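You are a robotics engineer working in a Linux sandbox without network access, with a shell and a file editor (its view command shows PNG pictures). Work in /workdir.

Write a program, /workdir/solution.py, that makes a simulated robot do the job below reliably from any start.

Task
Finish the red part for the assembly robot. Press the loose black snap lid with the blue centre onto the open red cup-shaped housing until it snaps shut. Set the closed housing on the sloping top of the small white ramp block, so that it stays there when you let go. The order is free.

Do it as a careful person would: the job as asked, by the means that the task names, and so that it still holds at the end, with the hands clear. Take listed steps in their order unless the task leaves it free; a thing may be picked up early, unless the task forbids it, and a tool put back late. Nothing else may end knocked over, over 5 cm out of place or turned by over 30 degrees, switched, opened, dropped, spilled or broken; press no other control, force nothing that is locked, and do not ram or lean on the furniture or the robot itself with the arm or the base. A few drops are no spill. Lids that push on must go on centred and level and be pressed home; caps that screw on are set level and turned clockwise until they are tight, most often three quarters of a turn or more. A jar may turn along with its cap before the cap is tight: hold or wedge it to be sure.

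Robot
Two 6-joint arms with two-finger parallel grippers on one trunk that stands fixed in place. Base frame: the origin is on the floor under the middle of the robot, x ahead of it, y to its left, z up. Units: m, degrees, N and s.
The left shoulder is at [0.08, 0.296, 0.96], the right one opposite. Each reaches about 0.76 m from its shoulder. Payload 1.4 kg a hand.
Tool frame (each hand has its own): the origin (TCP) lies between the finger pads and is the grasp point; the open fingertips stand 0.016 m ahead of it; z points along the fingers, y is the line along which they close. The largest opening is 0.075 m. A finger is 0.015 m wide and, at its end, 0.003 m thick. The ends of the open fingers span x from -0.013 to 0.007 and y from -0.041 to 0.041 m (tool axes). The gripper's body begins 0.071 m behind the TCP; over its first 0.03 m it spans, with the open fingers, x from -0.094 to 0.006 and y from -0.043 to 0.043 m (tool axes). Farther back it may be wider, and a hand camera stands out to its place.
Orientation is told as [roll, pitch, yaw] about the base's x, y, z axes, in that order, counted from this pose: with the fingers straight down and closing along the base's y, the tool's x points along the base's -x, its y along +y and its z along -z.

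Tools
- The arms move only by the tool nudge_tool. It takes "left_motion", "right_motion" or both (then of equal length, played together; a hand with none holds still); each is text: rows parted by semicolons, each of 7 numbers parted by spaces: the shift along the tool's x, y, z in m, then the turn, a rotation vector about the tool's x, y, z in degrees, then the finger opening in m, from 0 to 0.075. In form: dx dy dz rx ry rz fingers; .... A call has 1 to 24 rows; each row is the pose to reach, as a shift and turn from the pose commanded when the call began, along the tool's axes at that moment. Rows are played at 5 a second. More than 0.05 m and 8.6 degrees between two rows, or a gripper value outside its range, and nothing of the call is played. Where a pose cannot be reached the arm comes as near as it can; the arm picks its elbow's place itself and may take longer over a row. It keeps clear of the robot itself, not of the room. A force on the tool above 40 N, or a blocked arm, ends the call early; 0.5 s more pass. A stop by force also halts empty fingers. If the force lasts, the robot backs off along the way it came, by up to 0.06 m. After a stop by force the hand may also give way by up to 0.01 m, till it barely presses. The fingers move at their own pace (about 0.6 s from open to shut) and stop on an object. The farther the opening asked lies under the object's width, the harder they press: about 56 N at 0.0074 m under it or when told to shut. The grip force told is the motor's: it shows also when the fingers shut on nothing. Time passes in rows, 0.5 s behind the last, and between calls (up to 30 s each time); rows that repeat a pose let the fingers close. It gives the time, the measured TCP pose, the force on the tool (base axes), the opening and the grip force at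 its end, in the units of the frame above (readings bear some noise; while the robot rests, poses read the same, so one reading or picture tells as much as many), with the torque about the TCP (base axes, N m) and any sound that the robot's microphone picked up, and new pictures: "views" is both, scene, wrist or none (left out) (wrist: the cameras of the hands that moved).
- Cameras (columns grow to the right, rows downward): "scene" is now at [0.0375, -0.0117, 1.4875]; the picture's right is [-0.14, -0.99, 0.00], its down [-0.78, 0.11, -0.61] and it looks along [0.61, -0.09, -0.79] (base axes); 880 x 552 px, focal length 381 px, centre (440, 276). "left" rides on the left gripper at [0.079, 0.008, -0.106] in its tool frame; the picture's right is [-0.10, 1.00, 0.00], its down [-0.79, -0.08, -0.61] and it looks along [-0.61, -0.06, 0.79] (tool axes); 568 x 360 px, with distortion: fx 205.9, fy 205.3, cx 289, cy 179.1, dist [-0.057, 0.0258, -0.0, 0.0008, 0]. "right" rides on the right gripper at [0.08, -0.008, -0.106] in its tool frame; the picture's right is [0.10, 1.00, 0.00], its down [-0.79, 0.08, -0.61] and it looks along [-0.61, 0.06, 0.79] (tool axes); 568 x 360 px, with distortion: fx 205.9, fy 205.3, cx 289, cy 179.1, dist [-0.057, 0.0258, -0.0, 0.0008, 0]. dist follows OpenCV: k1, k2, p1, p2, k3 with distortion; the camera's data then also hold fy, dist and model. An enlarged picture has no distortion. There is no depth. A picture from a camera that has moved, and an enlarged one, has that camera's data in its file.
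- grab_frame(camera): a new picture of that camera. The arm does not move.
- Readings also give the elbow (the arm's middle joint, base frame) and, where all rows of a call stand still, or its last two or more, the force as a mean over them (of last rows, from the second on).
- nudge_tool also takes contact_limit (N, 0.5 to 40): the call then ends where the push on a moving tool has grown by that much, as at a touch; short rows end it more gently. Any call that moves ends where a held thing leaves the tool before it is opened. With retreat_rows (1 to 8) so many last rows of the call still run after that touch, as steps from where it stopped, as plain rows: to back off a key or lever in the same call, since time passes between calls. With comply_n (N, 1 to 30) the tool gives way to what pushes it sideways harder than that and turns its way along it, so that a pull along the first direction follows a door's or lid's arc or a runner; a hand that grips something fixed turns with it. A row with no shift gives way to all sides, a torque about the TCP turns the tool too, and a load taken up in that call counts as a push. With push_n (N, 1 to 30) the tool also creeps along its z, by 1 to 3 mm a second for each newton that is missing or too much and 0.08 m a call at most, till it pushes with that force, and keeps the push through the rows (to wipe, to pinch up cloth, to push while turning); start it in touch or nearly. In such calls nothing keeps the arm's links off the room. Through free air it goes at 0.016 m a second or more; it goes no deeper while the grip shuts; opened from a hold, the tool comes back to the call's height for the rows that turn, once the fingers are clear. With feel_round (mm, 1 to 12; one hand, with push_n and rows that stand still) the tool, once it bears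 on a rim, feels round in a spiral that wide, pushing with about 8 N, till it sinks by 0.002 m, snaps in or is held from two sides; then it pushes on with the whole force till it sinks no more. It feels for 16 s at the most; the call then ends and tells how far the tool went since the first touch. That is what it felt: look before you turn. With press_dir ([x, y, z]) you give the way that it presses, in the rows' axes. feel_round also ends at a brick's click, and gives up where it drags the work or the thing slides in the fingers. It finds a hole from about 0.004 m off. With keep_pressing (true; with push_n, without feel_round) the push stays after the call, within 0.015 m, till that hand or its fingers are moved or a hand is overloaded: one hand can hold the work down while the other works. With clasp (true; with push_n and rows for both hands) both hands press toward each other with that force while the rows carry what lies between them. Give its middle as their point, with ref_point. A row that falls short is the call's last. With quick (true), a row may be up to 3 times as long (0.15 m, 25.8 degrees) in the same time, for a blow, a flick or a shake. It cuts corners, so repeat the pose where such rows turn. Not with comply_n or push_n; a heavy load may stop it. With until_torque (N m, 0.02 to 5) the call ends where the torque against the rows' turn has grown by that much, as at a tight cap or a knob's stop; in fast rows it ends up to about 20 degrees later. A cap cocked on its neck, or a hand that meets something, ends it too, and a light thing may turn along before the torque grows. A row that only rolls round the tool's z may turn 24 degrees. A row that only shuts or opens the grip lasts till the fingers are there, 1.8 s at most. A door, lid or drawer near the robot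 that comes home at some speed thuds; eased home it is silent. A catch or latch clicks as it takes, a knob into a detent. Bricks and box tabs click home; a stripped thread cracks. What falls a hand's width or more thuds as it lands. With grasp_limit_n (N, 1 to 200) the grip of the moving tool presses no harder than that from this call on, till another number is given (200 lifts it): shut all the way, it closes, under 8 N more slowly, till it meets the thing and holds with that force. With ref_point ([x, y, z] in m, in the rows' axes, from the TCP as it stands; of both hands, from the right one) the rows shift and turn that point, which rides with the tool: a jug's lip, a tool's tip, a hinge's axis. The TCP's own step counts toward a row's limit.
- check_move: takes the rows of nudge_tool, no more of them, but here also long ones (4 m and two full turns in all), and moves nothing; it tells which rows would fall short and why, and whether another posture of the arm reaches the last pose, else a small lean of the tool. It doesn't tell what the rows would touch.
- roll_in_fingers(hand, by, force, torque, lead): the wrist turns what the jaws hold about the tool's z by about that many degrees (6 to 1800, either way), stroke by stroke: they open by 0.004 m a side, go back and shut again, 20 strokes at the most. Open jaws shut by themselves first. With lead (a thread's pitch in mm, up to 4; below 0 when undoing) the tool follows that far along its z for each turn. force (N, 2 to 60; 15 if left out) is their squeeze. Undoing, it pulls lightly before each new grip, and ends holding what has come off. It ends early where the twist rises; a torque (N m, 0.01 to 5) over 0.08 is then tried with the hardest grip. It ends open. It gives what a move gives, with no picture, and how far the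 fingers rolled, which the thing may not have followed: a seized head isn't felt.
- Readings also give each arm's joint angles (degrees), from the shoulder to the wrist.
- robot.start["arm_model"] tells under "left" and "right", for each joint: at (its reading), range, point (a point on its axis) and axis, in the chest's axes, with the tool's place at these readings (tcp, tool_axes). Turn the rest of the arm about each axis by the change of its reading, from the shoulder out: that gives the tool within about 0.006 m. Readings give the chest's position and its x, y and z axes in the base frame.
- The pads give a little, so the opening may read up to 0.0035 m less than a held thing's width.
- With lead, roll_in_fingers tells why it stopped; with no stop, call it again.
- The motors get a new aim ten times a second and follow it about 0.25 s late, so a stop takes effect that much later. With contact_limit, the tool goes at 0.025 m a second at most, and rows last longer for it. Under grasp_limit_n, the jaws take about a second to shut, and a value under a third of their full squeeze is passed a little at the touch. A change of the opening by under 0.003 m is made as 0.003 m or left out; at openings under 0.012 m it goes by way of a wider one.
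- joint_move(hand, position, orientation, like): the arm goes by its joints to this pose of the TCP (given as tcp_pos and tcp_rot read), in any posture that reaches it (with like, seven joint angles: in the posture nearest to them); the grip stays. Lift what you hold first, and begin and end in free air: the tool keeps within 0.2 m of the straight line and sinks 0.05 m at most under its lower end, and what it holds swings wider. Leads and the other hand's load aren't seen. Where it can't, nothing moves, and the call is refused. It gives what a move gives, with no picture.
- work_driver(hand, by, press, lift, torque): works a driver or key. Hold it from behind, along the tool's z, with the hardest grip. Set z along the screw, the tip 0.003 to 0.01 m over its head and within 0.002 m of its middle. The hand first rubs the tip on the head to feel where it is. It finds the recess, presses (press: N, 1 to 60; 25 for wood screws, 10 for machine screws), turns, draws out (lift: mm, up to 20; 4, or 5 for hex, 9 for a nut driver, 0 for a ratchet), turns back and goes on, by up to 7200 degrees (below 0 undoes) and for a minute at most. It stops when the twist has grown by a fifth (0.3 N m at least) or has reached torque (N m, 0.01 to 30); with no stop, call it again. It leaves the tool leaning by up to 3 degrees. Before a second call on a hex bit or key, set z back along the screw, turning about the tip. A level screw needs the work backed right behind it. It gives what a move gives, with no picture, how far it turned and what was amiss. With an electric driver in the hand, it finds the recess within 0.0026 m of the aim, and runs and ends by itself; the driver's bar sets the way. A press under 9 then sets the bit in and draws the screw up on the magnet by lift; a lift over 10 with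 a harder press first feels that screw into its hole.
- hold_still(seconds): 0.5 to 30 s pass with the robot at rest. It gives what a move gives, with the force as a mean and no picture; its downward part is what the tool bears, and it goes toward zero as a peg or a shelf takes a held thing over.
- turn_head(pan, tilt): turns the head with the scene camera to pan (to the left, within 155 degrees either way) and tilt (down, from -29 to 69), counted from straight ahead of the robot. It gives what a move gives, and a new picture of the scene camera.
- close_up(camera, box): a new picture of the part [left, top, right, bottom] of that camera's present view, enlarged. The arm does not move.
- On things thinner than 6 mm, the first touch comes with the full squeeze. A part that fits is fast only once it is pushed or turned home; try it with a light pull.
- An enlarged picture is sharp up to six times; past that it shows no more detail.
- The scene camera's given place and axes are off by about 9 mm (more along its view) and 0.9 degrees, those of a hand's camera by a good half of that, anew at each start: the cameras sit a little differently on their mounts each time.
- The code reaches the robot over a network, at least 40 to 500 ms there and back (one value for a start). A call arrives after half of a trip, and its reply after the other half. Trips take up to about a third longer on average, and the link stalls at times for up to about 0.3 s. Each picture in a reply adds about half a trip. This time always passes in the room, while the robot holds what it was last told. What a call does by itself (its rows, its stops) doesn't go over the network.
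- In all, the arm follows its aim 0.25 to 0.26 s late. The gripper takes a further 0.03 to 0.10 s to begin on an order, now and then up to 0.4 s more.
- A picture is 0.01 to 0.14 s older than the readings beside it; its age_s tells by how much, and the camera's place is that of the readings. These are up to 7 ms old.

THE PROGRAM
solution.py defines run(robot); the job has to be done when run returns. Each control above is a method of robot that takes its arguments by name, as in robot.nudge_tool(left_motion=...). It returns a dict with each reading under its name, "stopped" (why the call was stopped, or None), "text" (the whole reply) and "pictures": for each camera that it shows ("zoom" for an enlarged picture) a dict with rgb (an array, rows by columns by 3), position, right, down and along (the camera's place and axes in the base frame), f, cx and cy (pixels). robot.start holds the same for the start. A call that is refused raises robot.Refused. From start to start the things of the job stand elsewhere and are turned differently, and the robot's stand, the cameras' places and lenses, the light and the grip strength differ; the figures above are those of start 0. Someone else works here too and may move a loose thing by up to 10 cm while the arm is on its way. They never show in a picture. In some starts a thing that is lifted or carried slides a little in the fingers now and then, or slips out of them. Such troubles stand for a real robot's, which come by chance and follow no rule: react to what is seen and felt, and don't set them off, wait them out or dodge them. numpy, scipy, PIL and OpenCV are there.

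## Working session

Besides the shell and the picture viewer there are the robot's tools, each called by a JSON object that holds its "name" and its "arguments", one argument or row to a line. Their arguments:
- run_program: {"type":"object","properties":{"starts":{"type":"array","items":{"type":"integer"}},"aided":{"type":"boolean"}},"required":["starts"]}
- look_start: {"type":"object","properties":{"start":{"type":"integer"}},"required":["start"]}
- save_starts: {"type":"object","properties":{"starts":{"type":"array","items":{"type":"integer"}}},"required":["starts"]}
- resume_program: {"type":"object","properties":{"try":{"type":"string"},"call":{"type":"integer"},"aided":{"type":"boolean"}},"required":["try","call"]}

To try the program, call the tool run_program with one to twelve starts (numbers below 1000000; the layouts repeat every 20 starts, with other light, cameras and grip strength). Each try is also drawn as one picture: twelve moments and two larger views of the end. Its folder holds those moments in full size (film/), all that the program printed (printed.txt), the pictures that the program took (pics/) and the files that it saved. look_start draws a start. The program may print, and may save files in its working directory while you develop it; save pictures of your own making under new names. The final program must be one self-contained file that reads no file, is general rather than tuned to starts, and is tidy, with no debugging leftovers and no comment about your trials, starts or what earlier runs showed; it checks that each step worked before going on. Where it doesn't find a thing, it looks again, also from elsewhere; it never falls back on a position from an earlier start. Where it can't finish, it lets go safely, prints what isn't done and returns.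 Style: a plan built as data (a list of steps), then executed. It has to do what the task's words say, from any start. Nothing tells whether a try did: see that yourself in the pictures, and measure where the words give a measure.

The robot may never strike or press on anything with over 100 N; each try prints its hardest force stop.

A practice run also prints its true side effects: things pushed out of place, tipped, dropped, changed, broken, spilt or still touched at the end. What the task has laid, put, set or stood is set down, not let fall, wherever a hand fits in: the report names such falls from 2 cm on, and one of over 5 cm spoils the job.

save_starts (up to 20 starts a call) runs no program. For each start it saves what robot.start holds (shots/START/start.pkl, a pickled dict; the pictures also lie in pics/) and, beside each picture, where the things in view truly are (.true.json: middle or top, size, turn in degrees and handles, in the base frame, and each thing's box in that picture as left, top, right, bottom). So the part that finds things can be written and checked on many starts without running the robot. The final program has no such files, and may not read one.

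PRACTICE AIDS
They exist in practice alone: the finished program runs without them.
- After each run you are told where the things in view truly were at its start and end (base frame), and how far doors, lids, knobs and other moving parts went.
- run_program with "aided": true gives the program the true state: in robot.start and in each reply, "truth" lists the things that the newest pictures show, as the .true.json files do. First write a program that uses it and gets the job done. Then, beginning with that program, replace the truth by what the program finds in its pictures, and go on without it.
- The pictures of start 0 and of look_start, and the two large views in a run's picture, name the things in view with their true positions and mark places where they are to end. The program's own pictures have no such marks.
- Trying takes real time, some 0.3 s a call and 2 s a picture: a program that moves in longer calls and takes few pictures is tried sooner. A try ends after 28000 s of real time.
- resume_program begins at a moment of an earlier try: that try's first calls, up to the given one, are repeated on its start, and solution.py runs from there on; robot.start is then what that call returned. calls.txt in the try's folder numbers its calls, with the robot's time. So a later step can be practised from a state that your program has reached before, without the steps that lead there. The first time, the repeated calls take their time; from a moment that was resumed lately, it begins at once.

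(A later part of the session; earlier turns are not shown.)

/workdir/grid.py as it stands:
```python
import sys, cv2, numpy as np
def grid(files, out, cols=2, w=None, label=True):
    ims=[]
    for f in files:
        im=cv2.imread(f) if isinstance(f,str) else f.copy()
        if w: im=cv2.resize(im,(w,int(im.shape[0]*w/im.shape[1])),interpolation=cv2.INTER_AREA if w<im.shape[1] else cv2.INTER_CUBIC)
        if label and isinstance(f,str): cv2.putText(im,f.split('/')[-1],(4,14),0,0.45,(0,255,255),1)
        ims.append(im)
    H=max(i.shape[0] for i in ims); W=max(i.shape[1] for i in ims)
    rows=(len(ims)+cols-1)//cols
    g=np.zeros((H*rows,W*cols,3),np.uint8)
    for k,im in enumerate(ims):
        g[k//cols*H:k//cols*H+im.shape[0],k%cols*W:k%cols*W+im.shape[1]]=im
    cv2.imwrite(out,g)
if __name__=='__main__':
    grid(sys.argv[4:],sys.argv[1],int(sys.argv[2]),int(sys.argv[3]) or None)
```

View /workdir/view/a.png

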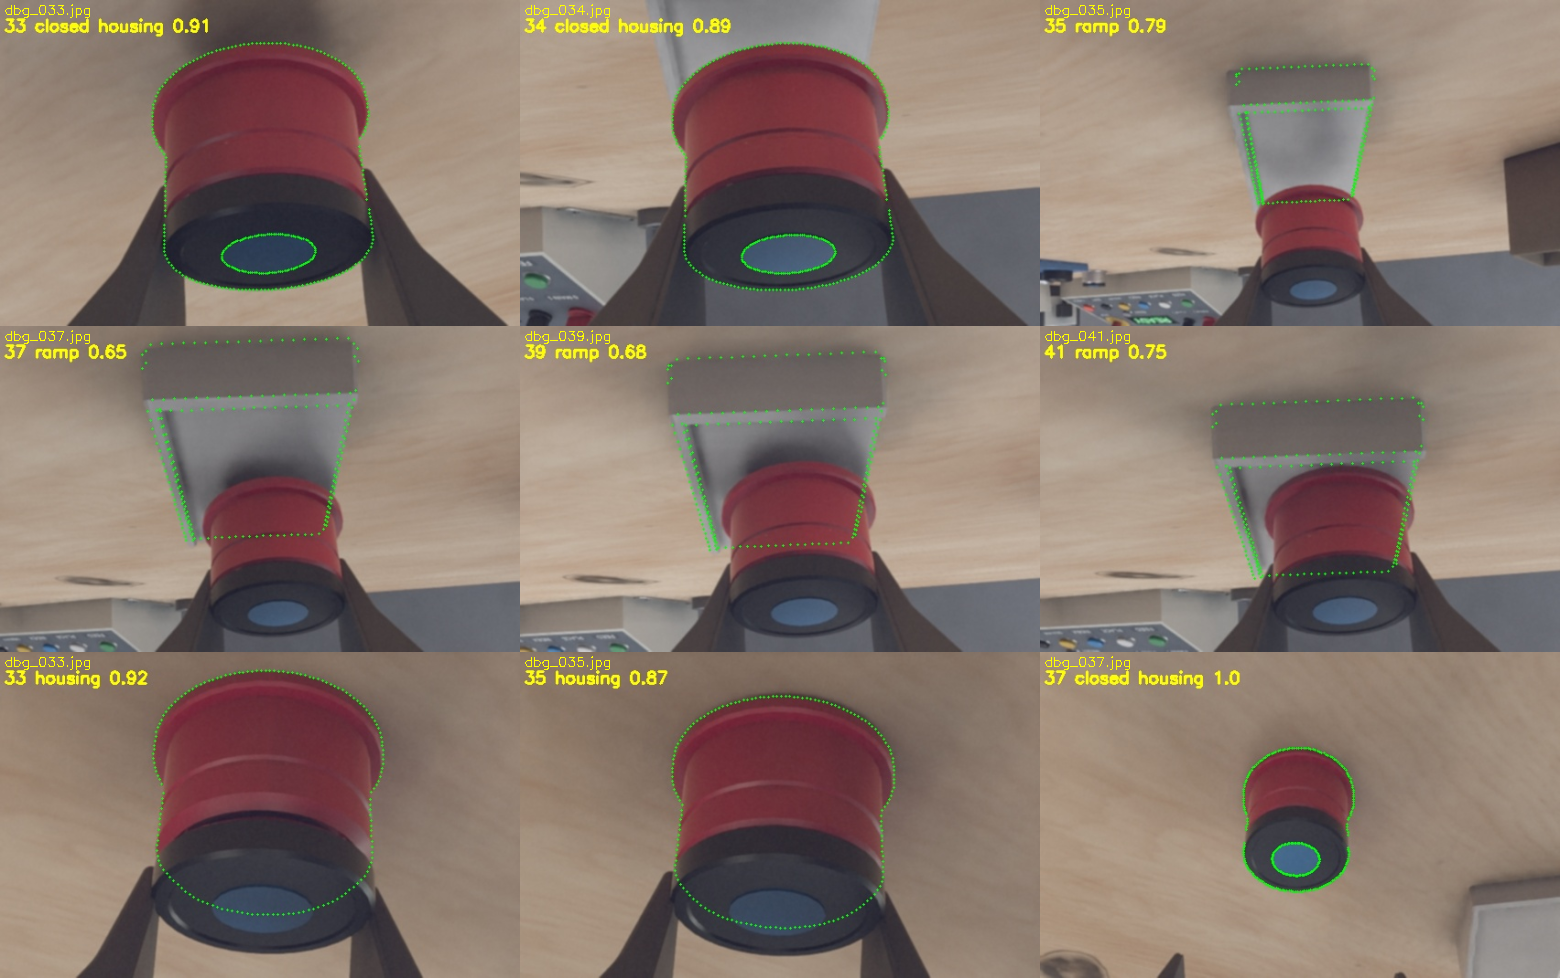

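```bash
cd /workdir && for s in 7 10 18; do echo == $s; grep -v "miss r\|^   pic" runs/017_start$s/log.txt | grep -B10 "^PUSH" | cut -c1-170; done; sed -n '/STEP set_on_ramp/,$p' runs/017_start10/log.txt | grep "pic\|TROUBLE\|PLAN" | head -50 | cut -c1-150
```

```text
== 7
   r t48.0 at [486.  -52.3 967.9] q [28.8 33.1 66.5 51.7 85.9 -0.1] lag [0.   1.19 0.   0.   0.1  0.  ] F [-8.7, -4.0, -1.0] w 0.0384 57.2 
   r t49.2 at [485.8 -51.1 967.8] q [29.  33.2 66.5 51.5 86.1 -0.1] lag [-0.2   1.57  0.    0.2  -0.2   0.  ] F [-7.6, -3.3, -0.2] w 0.0384 57.1 
   r t50.3 at [485.9 -50.7 967.6] q [29.  33.3 66.3 51.6 86.1 -0.1] lag [ 0.    1.95  0.2  -0.1   0.    0.  ] F [-4.7, -2.9, 2.4] w 0.0384 56.6 
SIGHT housing rtz [ 0.24 -0.25  3.18] ang 0.7 tip in part [-0.  -0.1  2.8] g 27.1 skew [ 2.7  2.5 -1.5]
   r t52.5 at [486.  -50.8 964.9] q [29.2 33.7 66.  51.9 86.6 -0.1] lag [-0.2   4.28  2.39  0.5  -0.04 -0.12] F [-3.9, -1.6, 10.2] w 0.0384 56.5 
   r t54.0 at [486.5 -51.5 963.3] q [29.2 33.9 66.1 51.8 86.9 -0.2] lag [-0.2   6.12  3.7   1.26 -0.03 -0.1 ] F [-5.9, -2.9, 16.8] w 0.0384 56.5 
   r t55.2 at [486.8 -51.9 962.9] q [29.1 33.7 66.5 51.4 86.9 -0.2] lag [-0.1   7.    3.77  1.88  0.07 -0.13] F [-3.1, -0.4, 21.5] w 0.0384 57.0 
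   r t56.3 at [487.1 -51.9 962.2] q [29.2 33.6 66.8 51.1 87.2 -0.3] lag [-0.2   7.78  3.94  2.4  -0.13 -0.06] F [-4.5, -2.8, 20.3] w 0.0384 57.4 
   r t57.4 at [486.9 -51.7 961. ] q [29.4 33.9 66.7 51.2 87.5 -0.3] lag [-0.4   8.16  4.51  2.52 -0.33 -0.09] F [-6.3, -2.6, 22.5] w 0.0384 57.0 
   r t60.1 at [487.9 -51.1 967.1] q [29.2 33.7 65.8 51.8 87.  -0.3] lag [-0.2   1.56  0.72 -0.25 -0.7   0.17] F [-1.8, -0.9, 4.7] w 0.0384 57.3 
PUSH 20.0 False
--
   r t69.7 at [487.4 -52.7 966.9] q [28.6 33.4 66.2 51.6 85.6 -0.5] lag [0.   0.93 0.   0.2  0.   0.  ] F [0.1, -0.3, 1.6] w 0.0384 56.3 
   r t70.6 at [487.9 -51.8 966.4] q [28.7 33.6 66.1 51.5 85.6 -0.5] lag [-0.1   1.15  0.1   0.1   0.    0.  ] F [-5.1, -2.6, -0.1] w 0.0384 57.0 
   r t71.5 at [489.6 -51.1 966.1] q [28.6 34.  65.5 51.6 85.6 -0.5] lag [ 0.1   1.23  0.6  -0.1   0.    0.  ] F [-6.3, -2.2, 1.0] w 0.0384 56.9 
   r t72.7 at [490.2 -50.6 966.1] q [28.7 34.1 65.4 51.6 85.6 -0.5] lag [-0.1  1.4  0.1  0.   0.   0. ] F [-5.5, -2.5, 0.7] w 0.0384 57.0 
   r t73.6 at [490.9 -50.1 965.4] q [28.7 34.4 65.  51.7 85.6 -0.5] lag [ 0.    1.58  0.4  -0.1   0.    0.  ] F [-9.8, -5.3, 0.9] w 0.0384 56.6 
   r t74.7 at [491.6 -49.6 965.7] q [28.7 34.5 64.9 51.6 85.5 -0.5] lag [0.   1.96 0.1  0.1  0.1  0.  ] F [-4.1, -2.5, 3.7] w 0.0384 56.7 
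SIGHT housing rtz [0.65 0.08 1.24] ang 0.2 tip in part [-0.4 -0.2  2.9] g 27.0 skew [ 2.7  2.2 -1.5]
   r t77.0 at [491.7 -49.4 962.8] q [28.8 34.9 64.9 51.6 85.7 -0.5] lag [-0.1   4.31  2.    1.01  0.42 -0.13] F [-5.4, -2.7, 12.1] w 0.0384 56.9 
   r t78.5 at [492.2 -50.3 960.4] q [28.6 34.9 65.4 51.1 85.5 -0.6] lag [ 0.1   6.38  2.91  2.18  0.99 -0.12] F [-3.5, -2.1, 20.2] w 0.0382 57.1 {'heard': 'snap'}
   r t80.8 at [492.  -48.5 964.5] q [28.7 34.6 65.  51.3 85.4 -0.4] lag [ 0.    1.86  0.01  0.42  0.12 -0.06] F [-1.6, -1.1, 4.7] w 0.0382 57.0 
PUSH 14.0 True
== 10
   r t30.1 at [496.5 -52.7 968.1] q [29.4 34.4 64.7 51.2 89.6 -0.2] lag [0.1  1.44 0.5  0.   0.   0.  ] F [-6.5, -3.5, 0.6] w 0.0383 49.6 
   r t31.2 at [497.  -52.6 967.7] q [29.4 34.5 64.6 51.1 89.6 -0.2] lag [0.   1.49 0.1  0.1  0.   0.  ] F [-9.0, -4.2, 0.5] w 0.0383 50.0 
   r t32.0 at [496.8 -51.9 967.7] q [29.5 34.5 64.6 51.  89.7 -0.2] lag [-0.1   1.97  0.    0.1  -0.1   0.  ] F [-7.7, -3.4, 1.4] w 0.0383 49.8 
SIGHT housing rtz [ 0.79 -0.5   3.69] ang 0.8 tip in part [1.6 0.5 2.4] g 27.4 skew [ 0.3  1.6 -0.1]
   r t34.2 at [497.6 -52.2 965.5] q [29.4 34.9 64.4 51.1 89.6 -0.1] lag [ 0.    4.33  2.11  0.94  0.03 -0.1 ] F [-4.9, -2.9, 12.6] w 0.0383 49.6 
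   r t35.6 at [497.4 -51.1 963.9] q [29.5 35.  64.7 50.7 89.6  0. ] lag [-0.1   6.31  3.23  2.03  0.08 -0.22] F [-4.1, -1.9, 17.6] w 0.0383 50.2 
   r t36.7 at [498.  -51.5 963.2] q [29.4 35.  64.7 50.7 89.5 -0.1] lag [ 0.    7.    3.71  2.25  0.18 -0.12] F [-2.7, -0.9, 21.6] w 0.0383 50.0 
   r t37.7 at [497.5 -51.5 961.9] q [29.4 34.9 65.1 50.4 89.5 -0.1] lag [ 0.    7.79  3.78  2.78  0.2  -0.12] F [-4.5, -2.7, 22.2] w 0.0383 49.9 
   r t38.8 at [496.8 -51.3 959.5] q [29.5 35.2 65.  50.6 89.4 -0.1] lag [-0.1   8.18  4.36  2.81  0.31 -0.13] F [-5.3, -2.6, 24.1] w 0.0383 50.4 
   r t41.4 at [498.8 -51.3 967.6] q [29.4 34.6 64.6 50.6 89.5 -0.1] lag [ 0.    1.87  0.02  0.56  0.1  -0.12] F [0.2, 1.0, 7.1] w 0.0383 50.1 
PUSH 20.0 False
--
   r t50.7 at [497.6 -50.7 968. ] q [29.5 36.5 60.9 54.2 89.6 -0.1] lag [ 0.    1.31 -0.1   0.1   0.    0.  ] F [0.9, 0.0, 3.2] w 0.0383 50.1 
   r t51.8 at [498.8 -50.6 967.3] q [29.5 36.6 61.  53.8 89.6 -0.1] lag [ 0.    1.69 -0.1   0.4   0.    0.  ] F [-4.7, -2.9, 1.3] w 0.0383 49.3 
   r t52.8 at [499.3 -50.1 967.3] q [29.5 36.6 61.  53.6 89.7 -0.1] lag [ 0.    2.16  0.    0.2  -0.1   0.  ] F [0.0, -0.3, 5.1] w 0.0383 49.5 
SIGHT housing rtz [ 0.28 -0.33  3.44] ang 0.2 tip in part [1.2 0.3 2.4] g 26.7 skew [ 0.6  2.2 -0.3]
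   r t54.8 at [499.3 -50.3 965. ] q [29.6 37.1 60.5 54.  89.8 -0.1] lag [-0.1   4.44  2.38  0.69 -0.17 -0.  ] F [-4.0, -2.5, 10.7] w 0.0383 50.4 
   r t56.3 at [499.8 -50.5 963.3] q [29.7 37.4 60.4 54.1 90.2 -0.1] lag [-0.2   6.23  3.88  1.24 -0.55 -0.01] F [-5.4, -3.3, 16.5] w 0.0383 50.3 
   r t57.3 at [500.1 -50.7 962.9] q [29.6 37.4 60.6 53.9 90.2 -0.2] lag [-0.1   6.92  4.15  1.65 -0.55  0.09] F [-2.3, -1.3, 20.2] w 0.0383 50.1 
   r t58.4 at [500.3 -51.  962. ] q [29.6 37.3 60.9 53.6 90.3 -0.2] lag [-0.1   7.72  4.31  2.16 -0.65  0.09] F [-4.2, -1.4, 22.1] w 0.0383 49.7 
   r t59.4 at [499.4 -51.4 959.9] q [29.6 37.2 61.4 53.4 90.3 -0.2] lag [-0.1   8.51  4.28  2.57 -0.65  0.09] F [-3.5, -1.7, 23.4] w 0.0383 50.1 
   r t62.1 at [500.8 -50.7 966.9] q [29.6 36.8 60.8 53.5 90.5 -0.2] lag [-0.1   1.96  0.21  0.34 -0.86  0.11] F [-5.6, -2.4, 3.0] w 0.0383 49.9 
PUSH 20.0 False
--
   r t71.1 at [499.4 -50.7 969.1] q [29.4 37.8 58.3 56.  89.6  0.3] lag [-0.1   0.97 -0.1   0.1  -0.1   0.  ] F [-0.4, -0.9, 1.1] w 0.0383 49.5 
   r t72.2 at [499.7 -50.8 967.4] q [29.4 38.1 58.2 56.1 89.5  0.3] lag [ 0.    1.14  0.1  -0.1   0.1   0.  ] F [-1.7, -0.7, 1.9] w 0.0383 49.9 
   r t73.0 at [499.8 -50.7 967.3] q [29.4 38.4 57.7 56.5 89.5  0.3] lag [ 0.    1.32  0.5  -0.4   0.    0.  ] F [2.0, 0.7, 4.7] w 0.0383 49.4 
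   r t74.2 at [500.1 -50.9 966.9] q [29.3 38.8 57.  57.  89.4  0.3] lag [ 0.1   1.39  0.7  -0.5   0.1   0.  ] F [1.4, 0.5, 5.3] w 0.0383 49.7 
   r t75.0 at [499.8 -50.  966.3] q [29.4 38.9 57.  57.  89.5  0.3] lag [-0.1   1.47  0.    0.   -0.1   0.  ] F [-8.7, -5.3, 1.1] w 0.0383 49.6 
   r t76.1 at [500.3 -50.5 966. ] q [29.3 39.  56.8 57.1 89.4  0.3] lag [ 0.1   1.84  0.2  -0.1   0.1   0.  ] F [-10.3, -4.8, 1.8] w 0.0383 50.1 
SIGHT housing rtz [-0.09  0.11  3.15] ang 1.1 tip in part [1.4 0.4 2.4] g 26.1 skew [ 0.6  2.  -0.3]
   r t78.1 at [499.9 -50.2 964. ] q [29.4 39.1 57.  57.  89.5  0.3] lag [ 0.    4.52  1.83  0.8   0.08 -0.02] F [-5.7, -3.7, 11.6] w 0.0383 50.3 
   r t79.6 at [500.2 -49.4 959.7] q [29.4 39.4 57.5 56.4 89.3  0.3] lag [ 0.    6.31  2.7   1.99  0.32 -0.03] F [-4.3, -3.0, 18.3] w 0.0383 50.4 {'heard': 'snap'}
   r t81.8 at [502.3 -49.5 964.1] q [29.3 39.4 56.6 56.8 89.3  0.3] lag [ 0.1   1.44  0.41  0.24  0.23 -0.02] F [1.7, 1.4, 5.5] w 0.0383 49.8 
PUSH 14.0 True
== 18
   r t57.6 at [386.4   2.8 966.2] q [42.8 22.7 81.9 48.1 89.8 -0.1] lag [0.   2.07 0.   0.2  0.   0.  ] F [-4.0, -3.7, 2.8] w 0.0382 53.5 
SIGHT housing rtz [ 0.66 -0.2   2.88] ang 0.7 tip in part [0.4 0.1 4.7] g 28.1 skew [ 0.4 -0.2 -0.2]
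   r t59.4 at [386.3   2.9 964.6] q [42.9 23.1 81.5 48.5 89.9 -0.1] lag [-0.1   4.11  2.26  0.63 -0.08 -0.  ] F [-2.8, -2.5, 11.4] w 0.0382 54.6 
   r t60.7 at [386.7   2.7 963.5] q [42.8 23.3 81.5 48.5 90.  -0.2] lag [ 0.    5.74  3.65  1.24 -0.18  0.1 ] F [-1.8, -1.6, 19.0] w 0.0382 53.7 
   r t61.7 at [386.8   2.8 963. ] q [42.9 23.5 81.4 48.6 90.2 -0.2] lag [-0.1   6.15  4.21  1.33 -0.38  0.1 ] F [-4.1, -3.1, 19.5] w 0.0382 53.8 
   r t62.7 at [386.7   2.8 962.6] q [42.9 23.5 81.4 48.5 90.2 -0.2] lag [-0.1   6.76  4.67  1.63 -0.38  0.1 ] F [-2.8, -2.0, 22.8] w 0.0382 54.3 
   r t63.7 at [386.5   2.1 959.6] q [42.9 23.7 81.6 48.5 90.3 -0.2] lag [-0.1   7.17  4.93  1.83 -0.49  0.1 ] F [-2.9, -2.0, 23.5] w 0.0382 54.1 
   r t64.7 at [386.    2.  956.1] q [42.9 23.9 82.1 48.1 90.3 -0.2] lag [-0.1   7.59  4.89  2.43 -0.49  0.1 ] F [-3.8, -2.8, 24.4] w 0.0382 54.1 
   r t65.6 at [385.8   2.6 953.2] q [42.9 24.3 82.1 48.  90.1 -0.2] lag [-0.1   7.8   5.34  2.72 -0.3   0.1 ] F [-5.1, -5.2, 25.4] w 0.0382 54.3 {'heard': 'snap'}
   r t68.4 at [388.4   4.5 963.5] q [42.8 23.4 81.5 47.8 90.  -0.1] lag [ 0.    1.37  0.48  0.65 -0.11 -0.03] F [-4.6, -3.9, -0.1] w 0.0382 54.3 
PUSH 24.0 True
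   pic 41 closed housing [ 0.5025 -0.0491  0.9446] lean [0.2 0. ] share 0.74
   pic 42 closed housing [0.4934 0.0992 0.972 ] lean [ 15.  -13.8] share 0.58
TROUBLE the closed housing has shifted in the fingers
   pic 43 closed housing [0.4929 0.098  0.9851] lean [ 14.5 -13.4] share 0.54
   pic 44 closed housing [0.4946 0.0847 0.9339] lean [ 1.4 -1.1] share 0.37
   pic 45 ramp [0.4956 0.0918 0.9291] lean [-0.1 -0.8] share 0.75
   pic 46 ramp [ 0.6096 -0.3949  0.9128] lean [ 2.  -1.6] share 0.38
   pic 47 ramp [0.4955 0.0917 0.9292] lean [-0.1 -0.8] share 0.73
   pic 48 closed housing [0.5051 0.0823 0.9279] lean [ 1.4 -0.9] share 0.36
   pic 49 closed housing [0.4911 0.0892 0.9327] lean [ 0.8 -0.8] share 0.34
   pic 50 closed housing [0.4997 0.0877 0.9331] lean [ 1.3 -0.8] share 0.35
   pic 51 closed housing [0.4659 0.0896 0.9225] lean [ 16.2 -19. ] share 0.54
   pic 52 closed housing [0.5141 0.0558 0.9341] lean [19.2 -7.8] share 0.37
TROUBLE the closed housing cannot be seen
   pic 53 closed housing [0.495  0.0847 0.9335] lean [ 1.2 -1.2] share 0.37
   pic 54 ramp [0.4953 0.0918 0.9293] lean [-0.1 -0.7] share 0.72
   pic 55 ramp [ 0.6119 -0.3964  0.9109] lean [ 3.1 -0.9] share 0.37
   pic 56 ramp [0.4955 0.0918 0.9291] lean [-0.1 -0.7] share 0.74
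   pic 57 closed housing [0.5029 0.0822 0.9304] lean [ 1.6 -0.8] share 0.35
   pic 58 closed housing [0.491  0.0893 0.933 ] lean [ 1.1 -1.1] share 0.35
   pic 59 closed housing [0.5006 0.088  0.9322] lean [ 1.6 -1.3] share 0.36
   pic 60 closed housing [0.4676 0.0858 0.9198] lean [ 14.5 -19.2] share 0.46
   pic 61 closed housing [0.513  0.0529 0.9324] lean [14.2 -4.9] share 0.31
TROUBLE the closed housing cannot be seen
   pic 62 closed housing [0.4954 0.0848 0.933 ] lean [ 1.3 -1.1] share 0.38
   pic 63 ramp [0.4953 0.0917 0.9293] lean [-0.1 -0.7] share 0.72
   pic 64 ramp [ 0.6122 -0.397   0.9103] lean [ 2.4 -1.3] share 0.35
   pic 65 ramp [0.4955 0.0918 0.9292] lean [-0.1 -0.8] share 0.72
   pic 66 closed housing [0.5026 0.0822 0.9309] lean [ 1.8 -1.1] share 0.36
   pic 67 closed housing [0.4915 0.0893 0.9324] lean [ 0.7 -1. ] share 0.34
   pic 68 closed housing [0.5009 0.088  0.9319] lean [ 1.7 -1.1] share 0.37
   pic 69 closed housing [0.4663 0.0888 0.922 ] lean [ 16.4 -19.7] share 0.71
PLAN [('pick', 'left', 'closed housing', 'ramp'), ('set_on_ramp', 'left', 'closed housing', 'ramp')]
STEP pick left closed housing ramp
   pic 70 tips [-5.2 -2.6  2.3] [ 0.2 -0.   0.1] share 0
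   pic 71 closed housing [0.5079 0.0869 0.9455] lean [ 17.1 -20.1] share 0.99
TROUBLE the closed housing has been moved
   pic 72 closed housing [0.4959 0.0849 0.9324] lean [ 1.3 -1. ] share 0.36
   pic 73 closed housing [0.4895 0.0897 0.949 ] lean [ 15.6 -15.2] share 0.99
   pic 74 ramp [0.4955 0.0918 0.9291] lean [-0.1 -0.7] share 0.81
   pic 75 ramp [ 0.6058 -0.392   0.9163] lean [ 2.3 -0.6] share 0.36
   pic 76 ramp [0.4953 0.0918 0.9293] lean [-0.1 -0.7] share 0.8
PLAN []
```

```bash
cd /workdir && python3 grid.py view/a.png 3 520 runs/017_start10/dbg_0{39,40,41,42,43,44,45,71,73}.jpg; ls runs/017_start10/pics | head -5;  ls runs/017_start10
```

```text
000_left.json
000_left.png
000_right.json
000_right.png
000_scene.json
calls.txt
dbg_001.jpg
dbg_002.jpg
dbg_003.jpg
dbg_004.jpg
dbg_005.jpg
dbg_006.jpg
dbg_007.jpg
dbg_008.jpg
dbg_009.jpg
dbg_010.jpg
dbg_011.jpg
dbg_012.jpg
dbg_013.jpg
dbg_014.jpg
dbg_015.jpg
dbg_016.jpg
dbg_017.jpg
dbg_018.jpg
dbg_019.jpg
dbg_020.jpg
dbg_021.jpg
dbg_022.jpg
dbg_023.jpg
dbg_024.jpg
dbg_025.jpg
dbg_026.jpg
dbg_027.jpg
dbg_028.jpg
dbg_029.jpg
dbg_030.jpg
dbg_031.jpg
dbg_032.jpg
dbg_033.jpg
dbg_034.jpg
dbg_035.jpg
dbg_036.jpg
dbg_037.jpg
dbg_038.jpg
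dbg_039.jpg
dbg_040.jpg
dbg_041.jpg
dbg_042.jpg
dbg_043.jpg
dbg_044.jpg
dbg_045.jpg
dbg_046.jpg
dbg_047.jpg
dbg_048.jpg
dbg_049.jpg
dbg_050.jpg
dbg_051.jpg
dbg_052.jpg
dbg_053.jpg
dbg_054.jpg
dbg_055.jpg
dbg_056.jpg
dbg_057.jpg
dbg_058.jpg
dbg_059.jpg
dbg_060.jpg
dbg_061.jpg
dbg_062.jpg
dbg_063.jpg
dbg_064.jpg
dbg_065.jpg
dbg_066.jpg
dbg_067.jpg
dbg_068.jpg
dbg_069.jpg
dbg_070.jpg
dbg_071.jpg
dbg_072.jpg
dbg_073.jpg
dbg_074.jpg
dbg_075.jpg
dbg_076.jpg
film
film.png
log.txt
pics
printed.txt
solution.py
```

View /workdir/view/a.png

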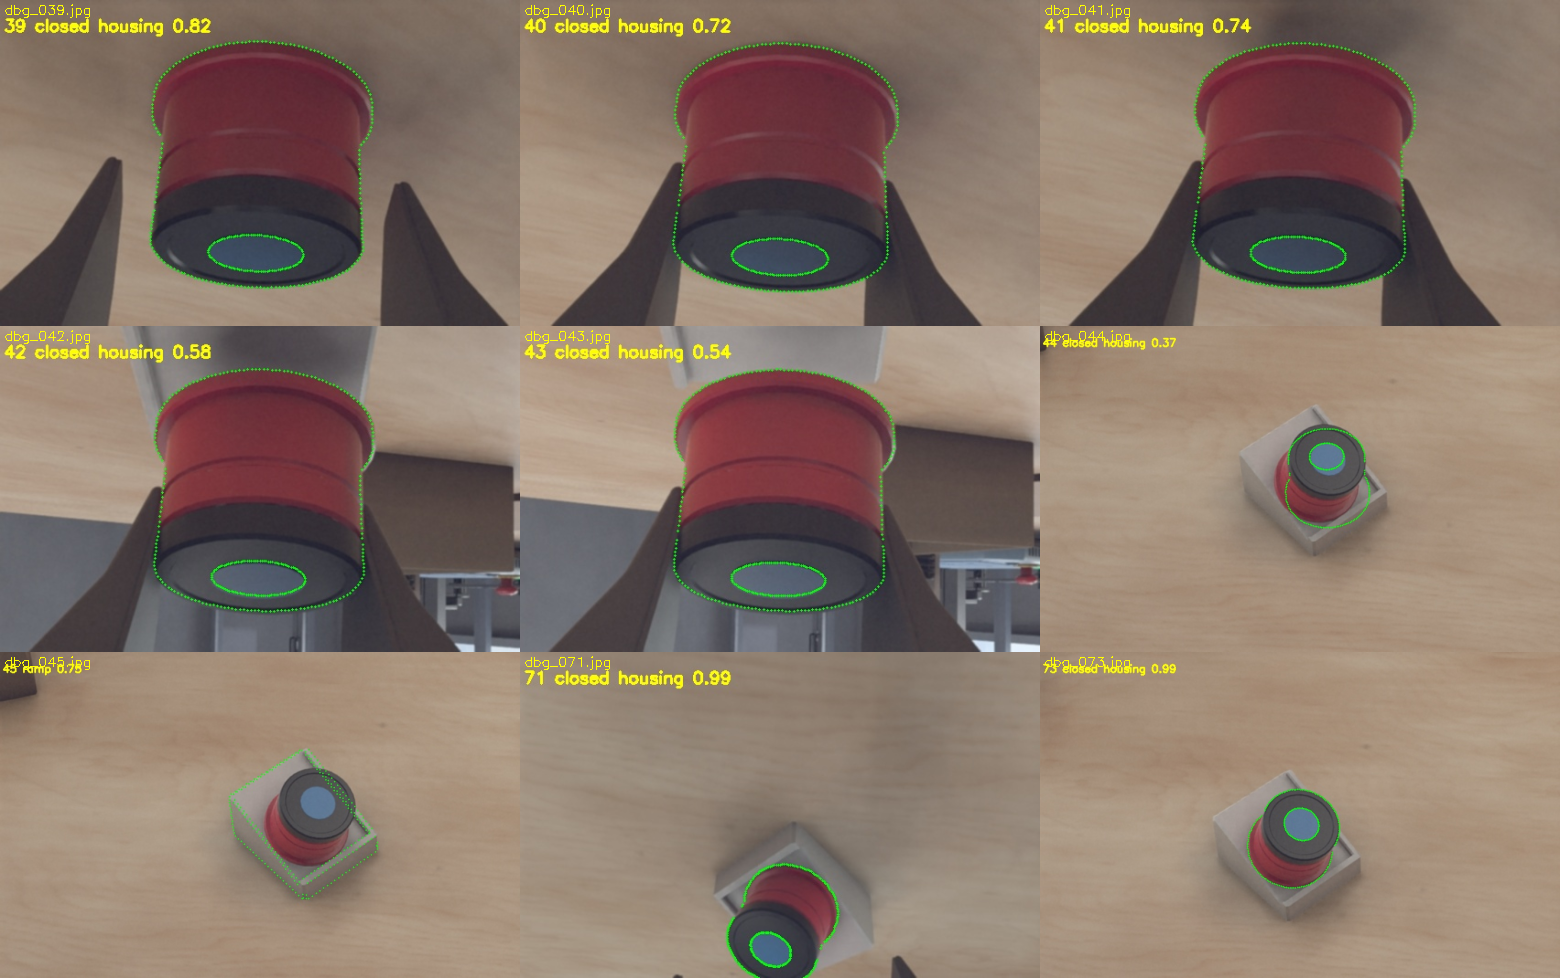

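```bash
cd /workdir && grep -n "ramp" runs/017_start{7,13,18}/log.txt | grep pic | cut -c1-120 | head -60; ls runs/017_start13/pics | wc -l; head -20 runs/017_start13/calls.txt | cut -c1-150
```

```text
runs/017_start7/log.txt:4:   pic 2 ramp [0.5372 0.0812 0.9235] lean [-1.4  0. ] share 0.83
runs/017_start7/log.txt:5:   pic 3 ramp [ 0.6508 -0.3419  0.8976] lean [ 0.3 -0.3] share 0.33
runs/017_start7/log.txt:7:PLAN [('pick', 'right', 'lid', 'housing'), ('press_home', 'right', 'lid', 'housing'), ('park',
runs/017_start7/log.txt:142:STEP pick left closed housing ramp
runs/017_start7/log.txt:168:   pic 51 ramp [0.5234 0.0894 0.9159] lean [-0.7  1. ] share 0.81
runs/017_start7/log.txt:174:   pic 53 ramp [0.5189 0.089  0.92  ] lean [-1.5 -1.3] share 0.75
runs/017_start7/log.txt:179:   pic 55 ramp [0.5188 0.0923 0.9193] lean [-0.2 -0.5] share 0.87
runs/017_start7/log.txt:201:   pic 57 ramp [0.5393 0.0881 0.9076] lean [ 1.3 -0.6] share 0.43
runs/017_start7/log.txt:236:   pic 63 ramp [0.5556 0.0695 0.9217] lean [ 0.1 -1.6] share 0.8
runs/017_start7/log.txt:237:   pic 64 ramp [ 0.6493 -0.341   0.8991] lean [ 0.4 -0.3] share 0.34
runs/017_start7/log.txt:238:   pic 65 ramp [0.5553 0.0696 0.922 ] lean [ 0.1 -1.5] share 0.8
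runs/017_start7/log.txt:239:PLAN [('pick', 'left', 'closed housing', 'ramp'), ('set_on_ramp', 'left', 'closed housing', 
runs/017_start7/log.txt:240:STEP pick left closed housing ramp
runs/017_start7/log.txt:263:   pic 73 ramp [0.5405 0.0743 0.9157] lean [-3.1 -0.2] share 0.85
runs/017_start7/log.txt:267:   pic 75 ramp [0.5407 0.0792 0.9153] lean [ 0.  -0.2] share 0.8
runs/017_start7/log.txt:272:   pic 77 ramp [0.5416 0.0795 0.9148] lean [0.6 0.3] share 0.76
runs/017_start7/log.txt:283:   pic 79 ramp [0.5521 0.0719 0.9137] lean [0.3 0.3] share 0.7
runs/017_start7/log.txt:299:   pic 83 ramp [0.5666 0.0659 0.9212] lean [-0.1 -1.5] share 0.75
runs/017_start7/log.txt:300:   pic 84 ramp [ 0.6504 -0.3417  0.898 ] lean [ 0.3 -0.2] share 0.34
runs/017_start7/log.txt:301:   pic 85 ramp [0.5667 0.0658 0.9211] lean [-0.2 -1.5] share 0.76
runs/017_start13/log.txt:4:   pic 2 ramp [0.5093 0.1864 0.9259] lean [-0.3 -0.8] share 0.78
runs/017_start13/log.txt:5:   pic 3 ramp [ 0.6088 -0.3755  0.9128] lean [ 1.2 -1. ] share 0.35
runs/017_start13/log.txt:7:PLAN [('pick', 'right', 'lid', 'housing'), ('press_home', 'right', 'lid', 'housing'), ('park'
runs/017_start13/log.txt:84:STEP pick left closed housing ramp
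runs/017_start13/log.txt:108:   pic 35 ramp [0.522  0.1743 0.9169] lean [-0.6  2.5] share 0.79
runs/017_start13/log.txt:112:   pic 37 ramp [0.5182 0.1746 0.921 ] lean [ 0.1 -0.7] share 0.65
runs/017_start13/log.txt:117:   pic 39 ramp [0.5179 0.1729 0.922 ] lean [-0.3 -1.4] share 0.68
runs/017_start13/log.txt:132:   pic 41 ramp [0.5399 0.1682 0.9208] lean [-0.4 -2.6] share 0.75
runs/017_start13/log.txt:137:   pic 43 ramp [0.5351 0.1694 0.9224] lean [-0.2 -0.1] share 0.72
runs/017_start13/log.txt:144:   pic 45 ramp [0.5296 0.1696 0.9228] lean [-0.1  0.3] share 0.71
runs/017_start13/log.txt:169:   pic 47 ramp [0.5474 0.1711 0.9184] lean [-0.3 -1.7] share 0.32
runs/017_start13/log.txt:204:   pic 53 ramp [0.5564 0.1738 0.9262] lean [-0.4 -1. ] share 0.89
runs/017_start13/log.txt:205:   pic 54 ramp [ 0.6082 -0.3749  0.9136] lean [ 1.7 -1.1] share 0.37
runs/017_start13/log.txt:206:   pic 55 ramp [0.5567 0.1739 0.9259] lean [-0.4 -1. ] share 0.9
runs/017_start13/log.txt:207:PLAN [('pick', 'left', 'closed housing', 'ramp'), ('set_on_ramp', 'left', 'closed housing',
runs/017_start13/log.txt:208:STEP pick left closed housing ramp
runs/017_start13/log.txt:233:   pic 63 ramp [0.5636 0.1577 0.9217] lean [-1.9 -0.4] share 0.77
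runs/017_start13/log.txt:237:   pic 65 ramp [0.5634 0.1595 0.9226] lean [ 0.2 -0.8] share 0.79
runs/017_start13/log.txt:244:   pic 67 ramp [0.5664 0.1572 0.9168] lean [0.7 4. ] share 0.77
runs/017_start13/log.txt:249:   pic 69 ramp [0.5642 0.1612 0.9207] lean [ 0.  -0.7] share 0.68
runs/017_start13/log.txt:254:   pic 71 ramp [0.5661 0.1617 0.9224] lean [-0.6 -2.5] share 0.71
runs/017_start13/log.txt:265:   pic 73 ramp [0.5762 0.1587 0.9202] lean [ 0.  -0.2] share 0.72
runs/017_start13/log.txt:283:   pic 77 ramp [0.5693 0.1709 0.9264] lean [-0.6 -1.2] share 0.84
runs/017_start13/log.txt:284:   pic 78 ramp [ 0.6094 -0.376   0.9122] lean [ 1.2 -0.9] share 0.36
runs/017_start13/log.txt:285:   pic 79 ramp [0.5694 0.171  0.9261] lean [-0.5 -1. ] share 0.88
runs/017_start18/log.txt:4:   pic 2 ramp [0.4378 0.1294 0.9131] lean [-1.5 -1.7] share 0.66
runs/017_start18/log.txt:5:   pic 3 ramp [ 0.6317 -0.2276  0.8955] lean [0.6 1.9] share 0.35
runs/017_start18/log.txt:7:PLAN [('pick', 'left', 'housing', 'free spot'), ('set_down', 'left', 'housing', 'free spot'),
runs/017_start18/log.txt:127:STEP pick left closed housing ramp
runs/017_start18/log.txt:150:   pic 43 ramp [0.4448 0.1283 0.9131] lean [ 2.8 -0.3] share 0.85
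runs/017_start18/log.txt:154:   pic 45 ramp [0.4404 0.1236 0.9159] lean [-0.5  0.1] share 0.8
runs/017_start18/log.txt:159:   pic 47 ramp [0.4404 0.1237 0.916 ] lean [-0.  -0.2] share 0.87
runs/017_start18/log.txt:173:   pic 49 ramp [0.4595 0.1171 0.9165] lean [-0.4  0.5] share 0.84
runs/017_start18/log.txt:178:   pic 51 ramp [0.4641 0.1159 0.9167] lean [ 0.3 -0.3] share 0.81
runs/017_start18/log.txt:185:   pic 53 ramp [0.4642 0.1154 0.918 ] lean [-0.7  0. ] share 0.85
runs/017_start18/log.txt:190:   pic 55 ramp [0.4635 0.115  0.9174] lean [ 0.1 -0. ] share 0.84
runs/017_start18/log.txt:199:   pic 57 ramp [0.4763 0.1113 0.9156] lean [ 0.7 -0. ] share 0.86
runs/017_start18/log.txt:204:   pic 59 ramp [0.4741 0.1103 0.9167] lean [-0.1 -0.1] share 0.84
runs/017_start18/log.txt:211:   pic 61 ramp [0.4733 0.1094 0.9167] lean [ 0.  -0.2] share 0.85
runs/017_start18/log.txt:225:   pic 63 ramp [0.4931 0.1021 0.9153] lean [0.2 0.3] share 0.83
144
1 1.8 s nudge_tool
2 3.0 s turn_head
3 3.1 s close_up
4 3.4 s close_up
5 4.0 s close_up
6 4.8 s close_up
7 5.0 s grab_frame
8 10.1 s nudge_tool
9 10.2 s close_up
10 10.3 s close_up
11 11.8 s nudge_tool
12 11.9 s close_up
13 13.0 s nudge_tool
14 13.1 s close_up
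15 14.2 s nudge_tool
16 14.2 s close_up
17 15.7 s nudge_tool
18 15.8 s close_up
19 17.5 s nudge_tool
20 17.6 s close_up
```

```bash
cd /workdir && ls runs/017_start13/pics | tail -60 | head -30 | tr '\n' ' '; python3 - <<'E'
import cv2,numpy as np
ims=[]
for f in ('runs/017_start13/dbg_035.jpg','runs/017_start13/dbg_065.jpg','runs/017_start18/dbg_045.jpg','runs/017_start7/dbg_053.jpg'):
    im=cv2.imread(f); g=(im[...,1]>200)&(im[...,0]<100)&(im[...,2]<100)
    ys,xs=np.nonzero(g); c=((xs.min()+xs.max())/2,(ys.min()+ys.max())/2); s=int(max(np.ptp(xs),np.ptp(ys))*1.2)
    ims.append(cv2.resize(cv2.getRectSubPix(im,(s,s),c),(760,760),interpolation=cv2.INTER_CUBIC)[::-1,::-1])
cv2.imwrite('view/a.png',np.vstack([np.hstack(ims[:2]),np.hstack(ims[2:])]))
E
```

```text
138_zoom.json 138_zoom.png 152_zoom.json 152_zoom.png 156_zoom.json 156_zoom.png 160_scene.json 160_scene.png 161_zoom.json 161_zoom.png 162_zoom.json 162_zoom.png 163_zoom.json 163_zoom.png 164_zoom.json 164_zoom.png 165_scene.json 165_scene.png 168_zoom.json 168_zoom.png 170_zoom.json 170_zoom.png 172_zoom.json 172_zoom.png 175_zoom.json 175_zoom.png 177_zoom.json 177_zoom.png 179_zoom.json 179_zoom.png 
```

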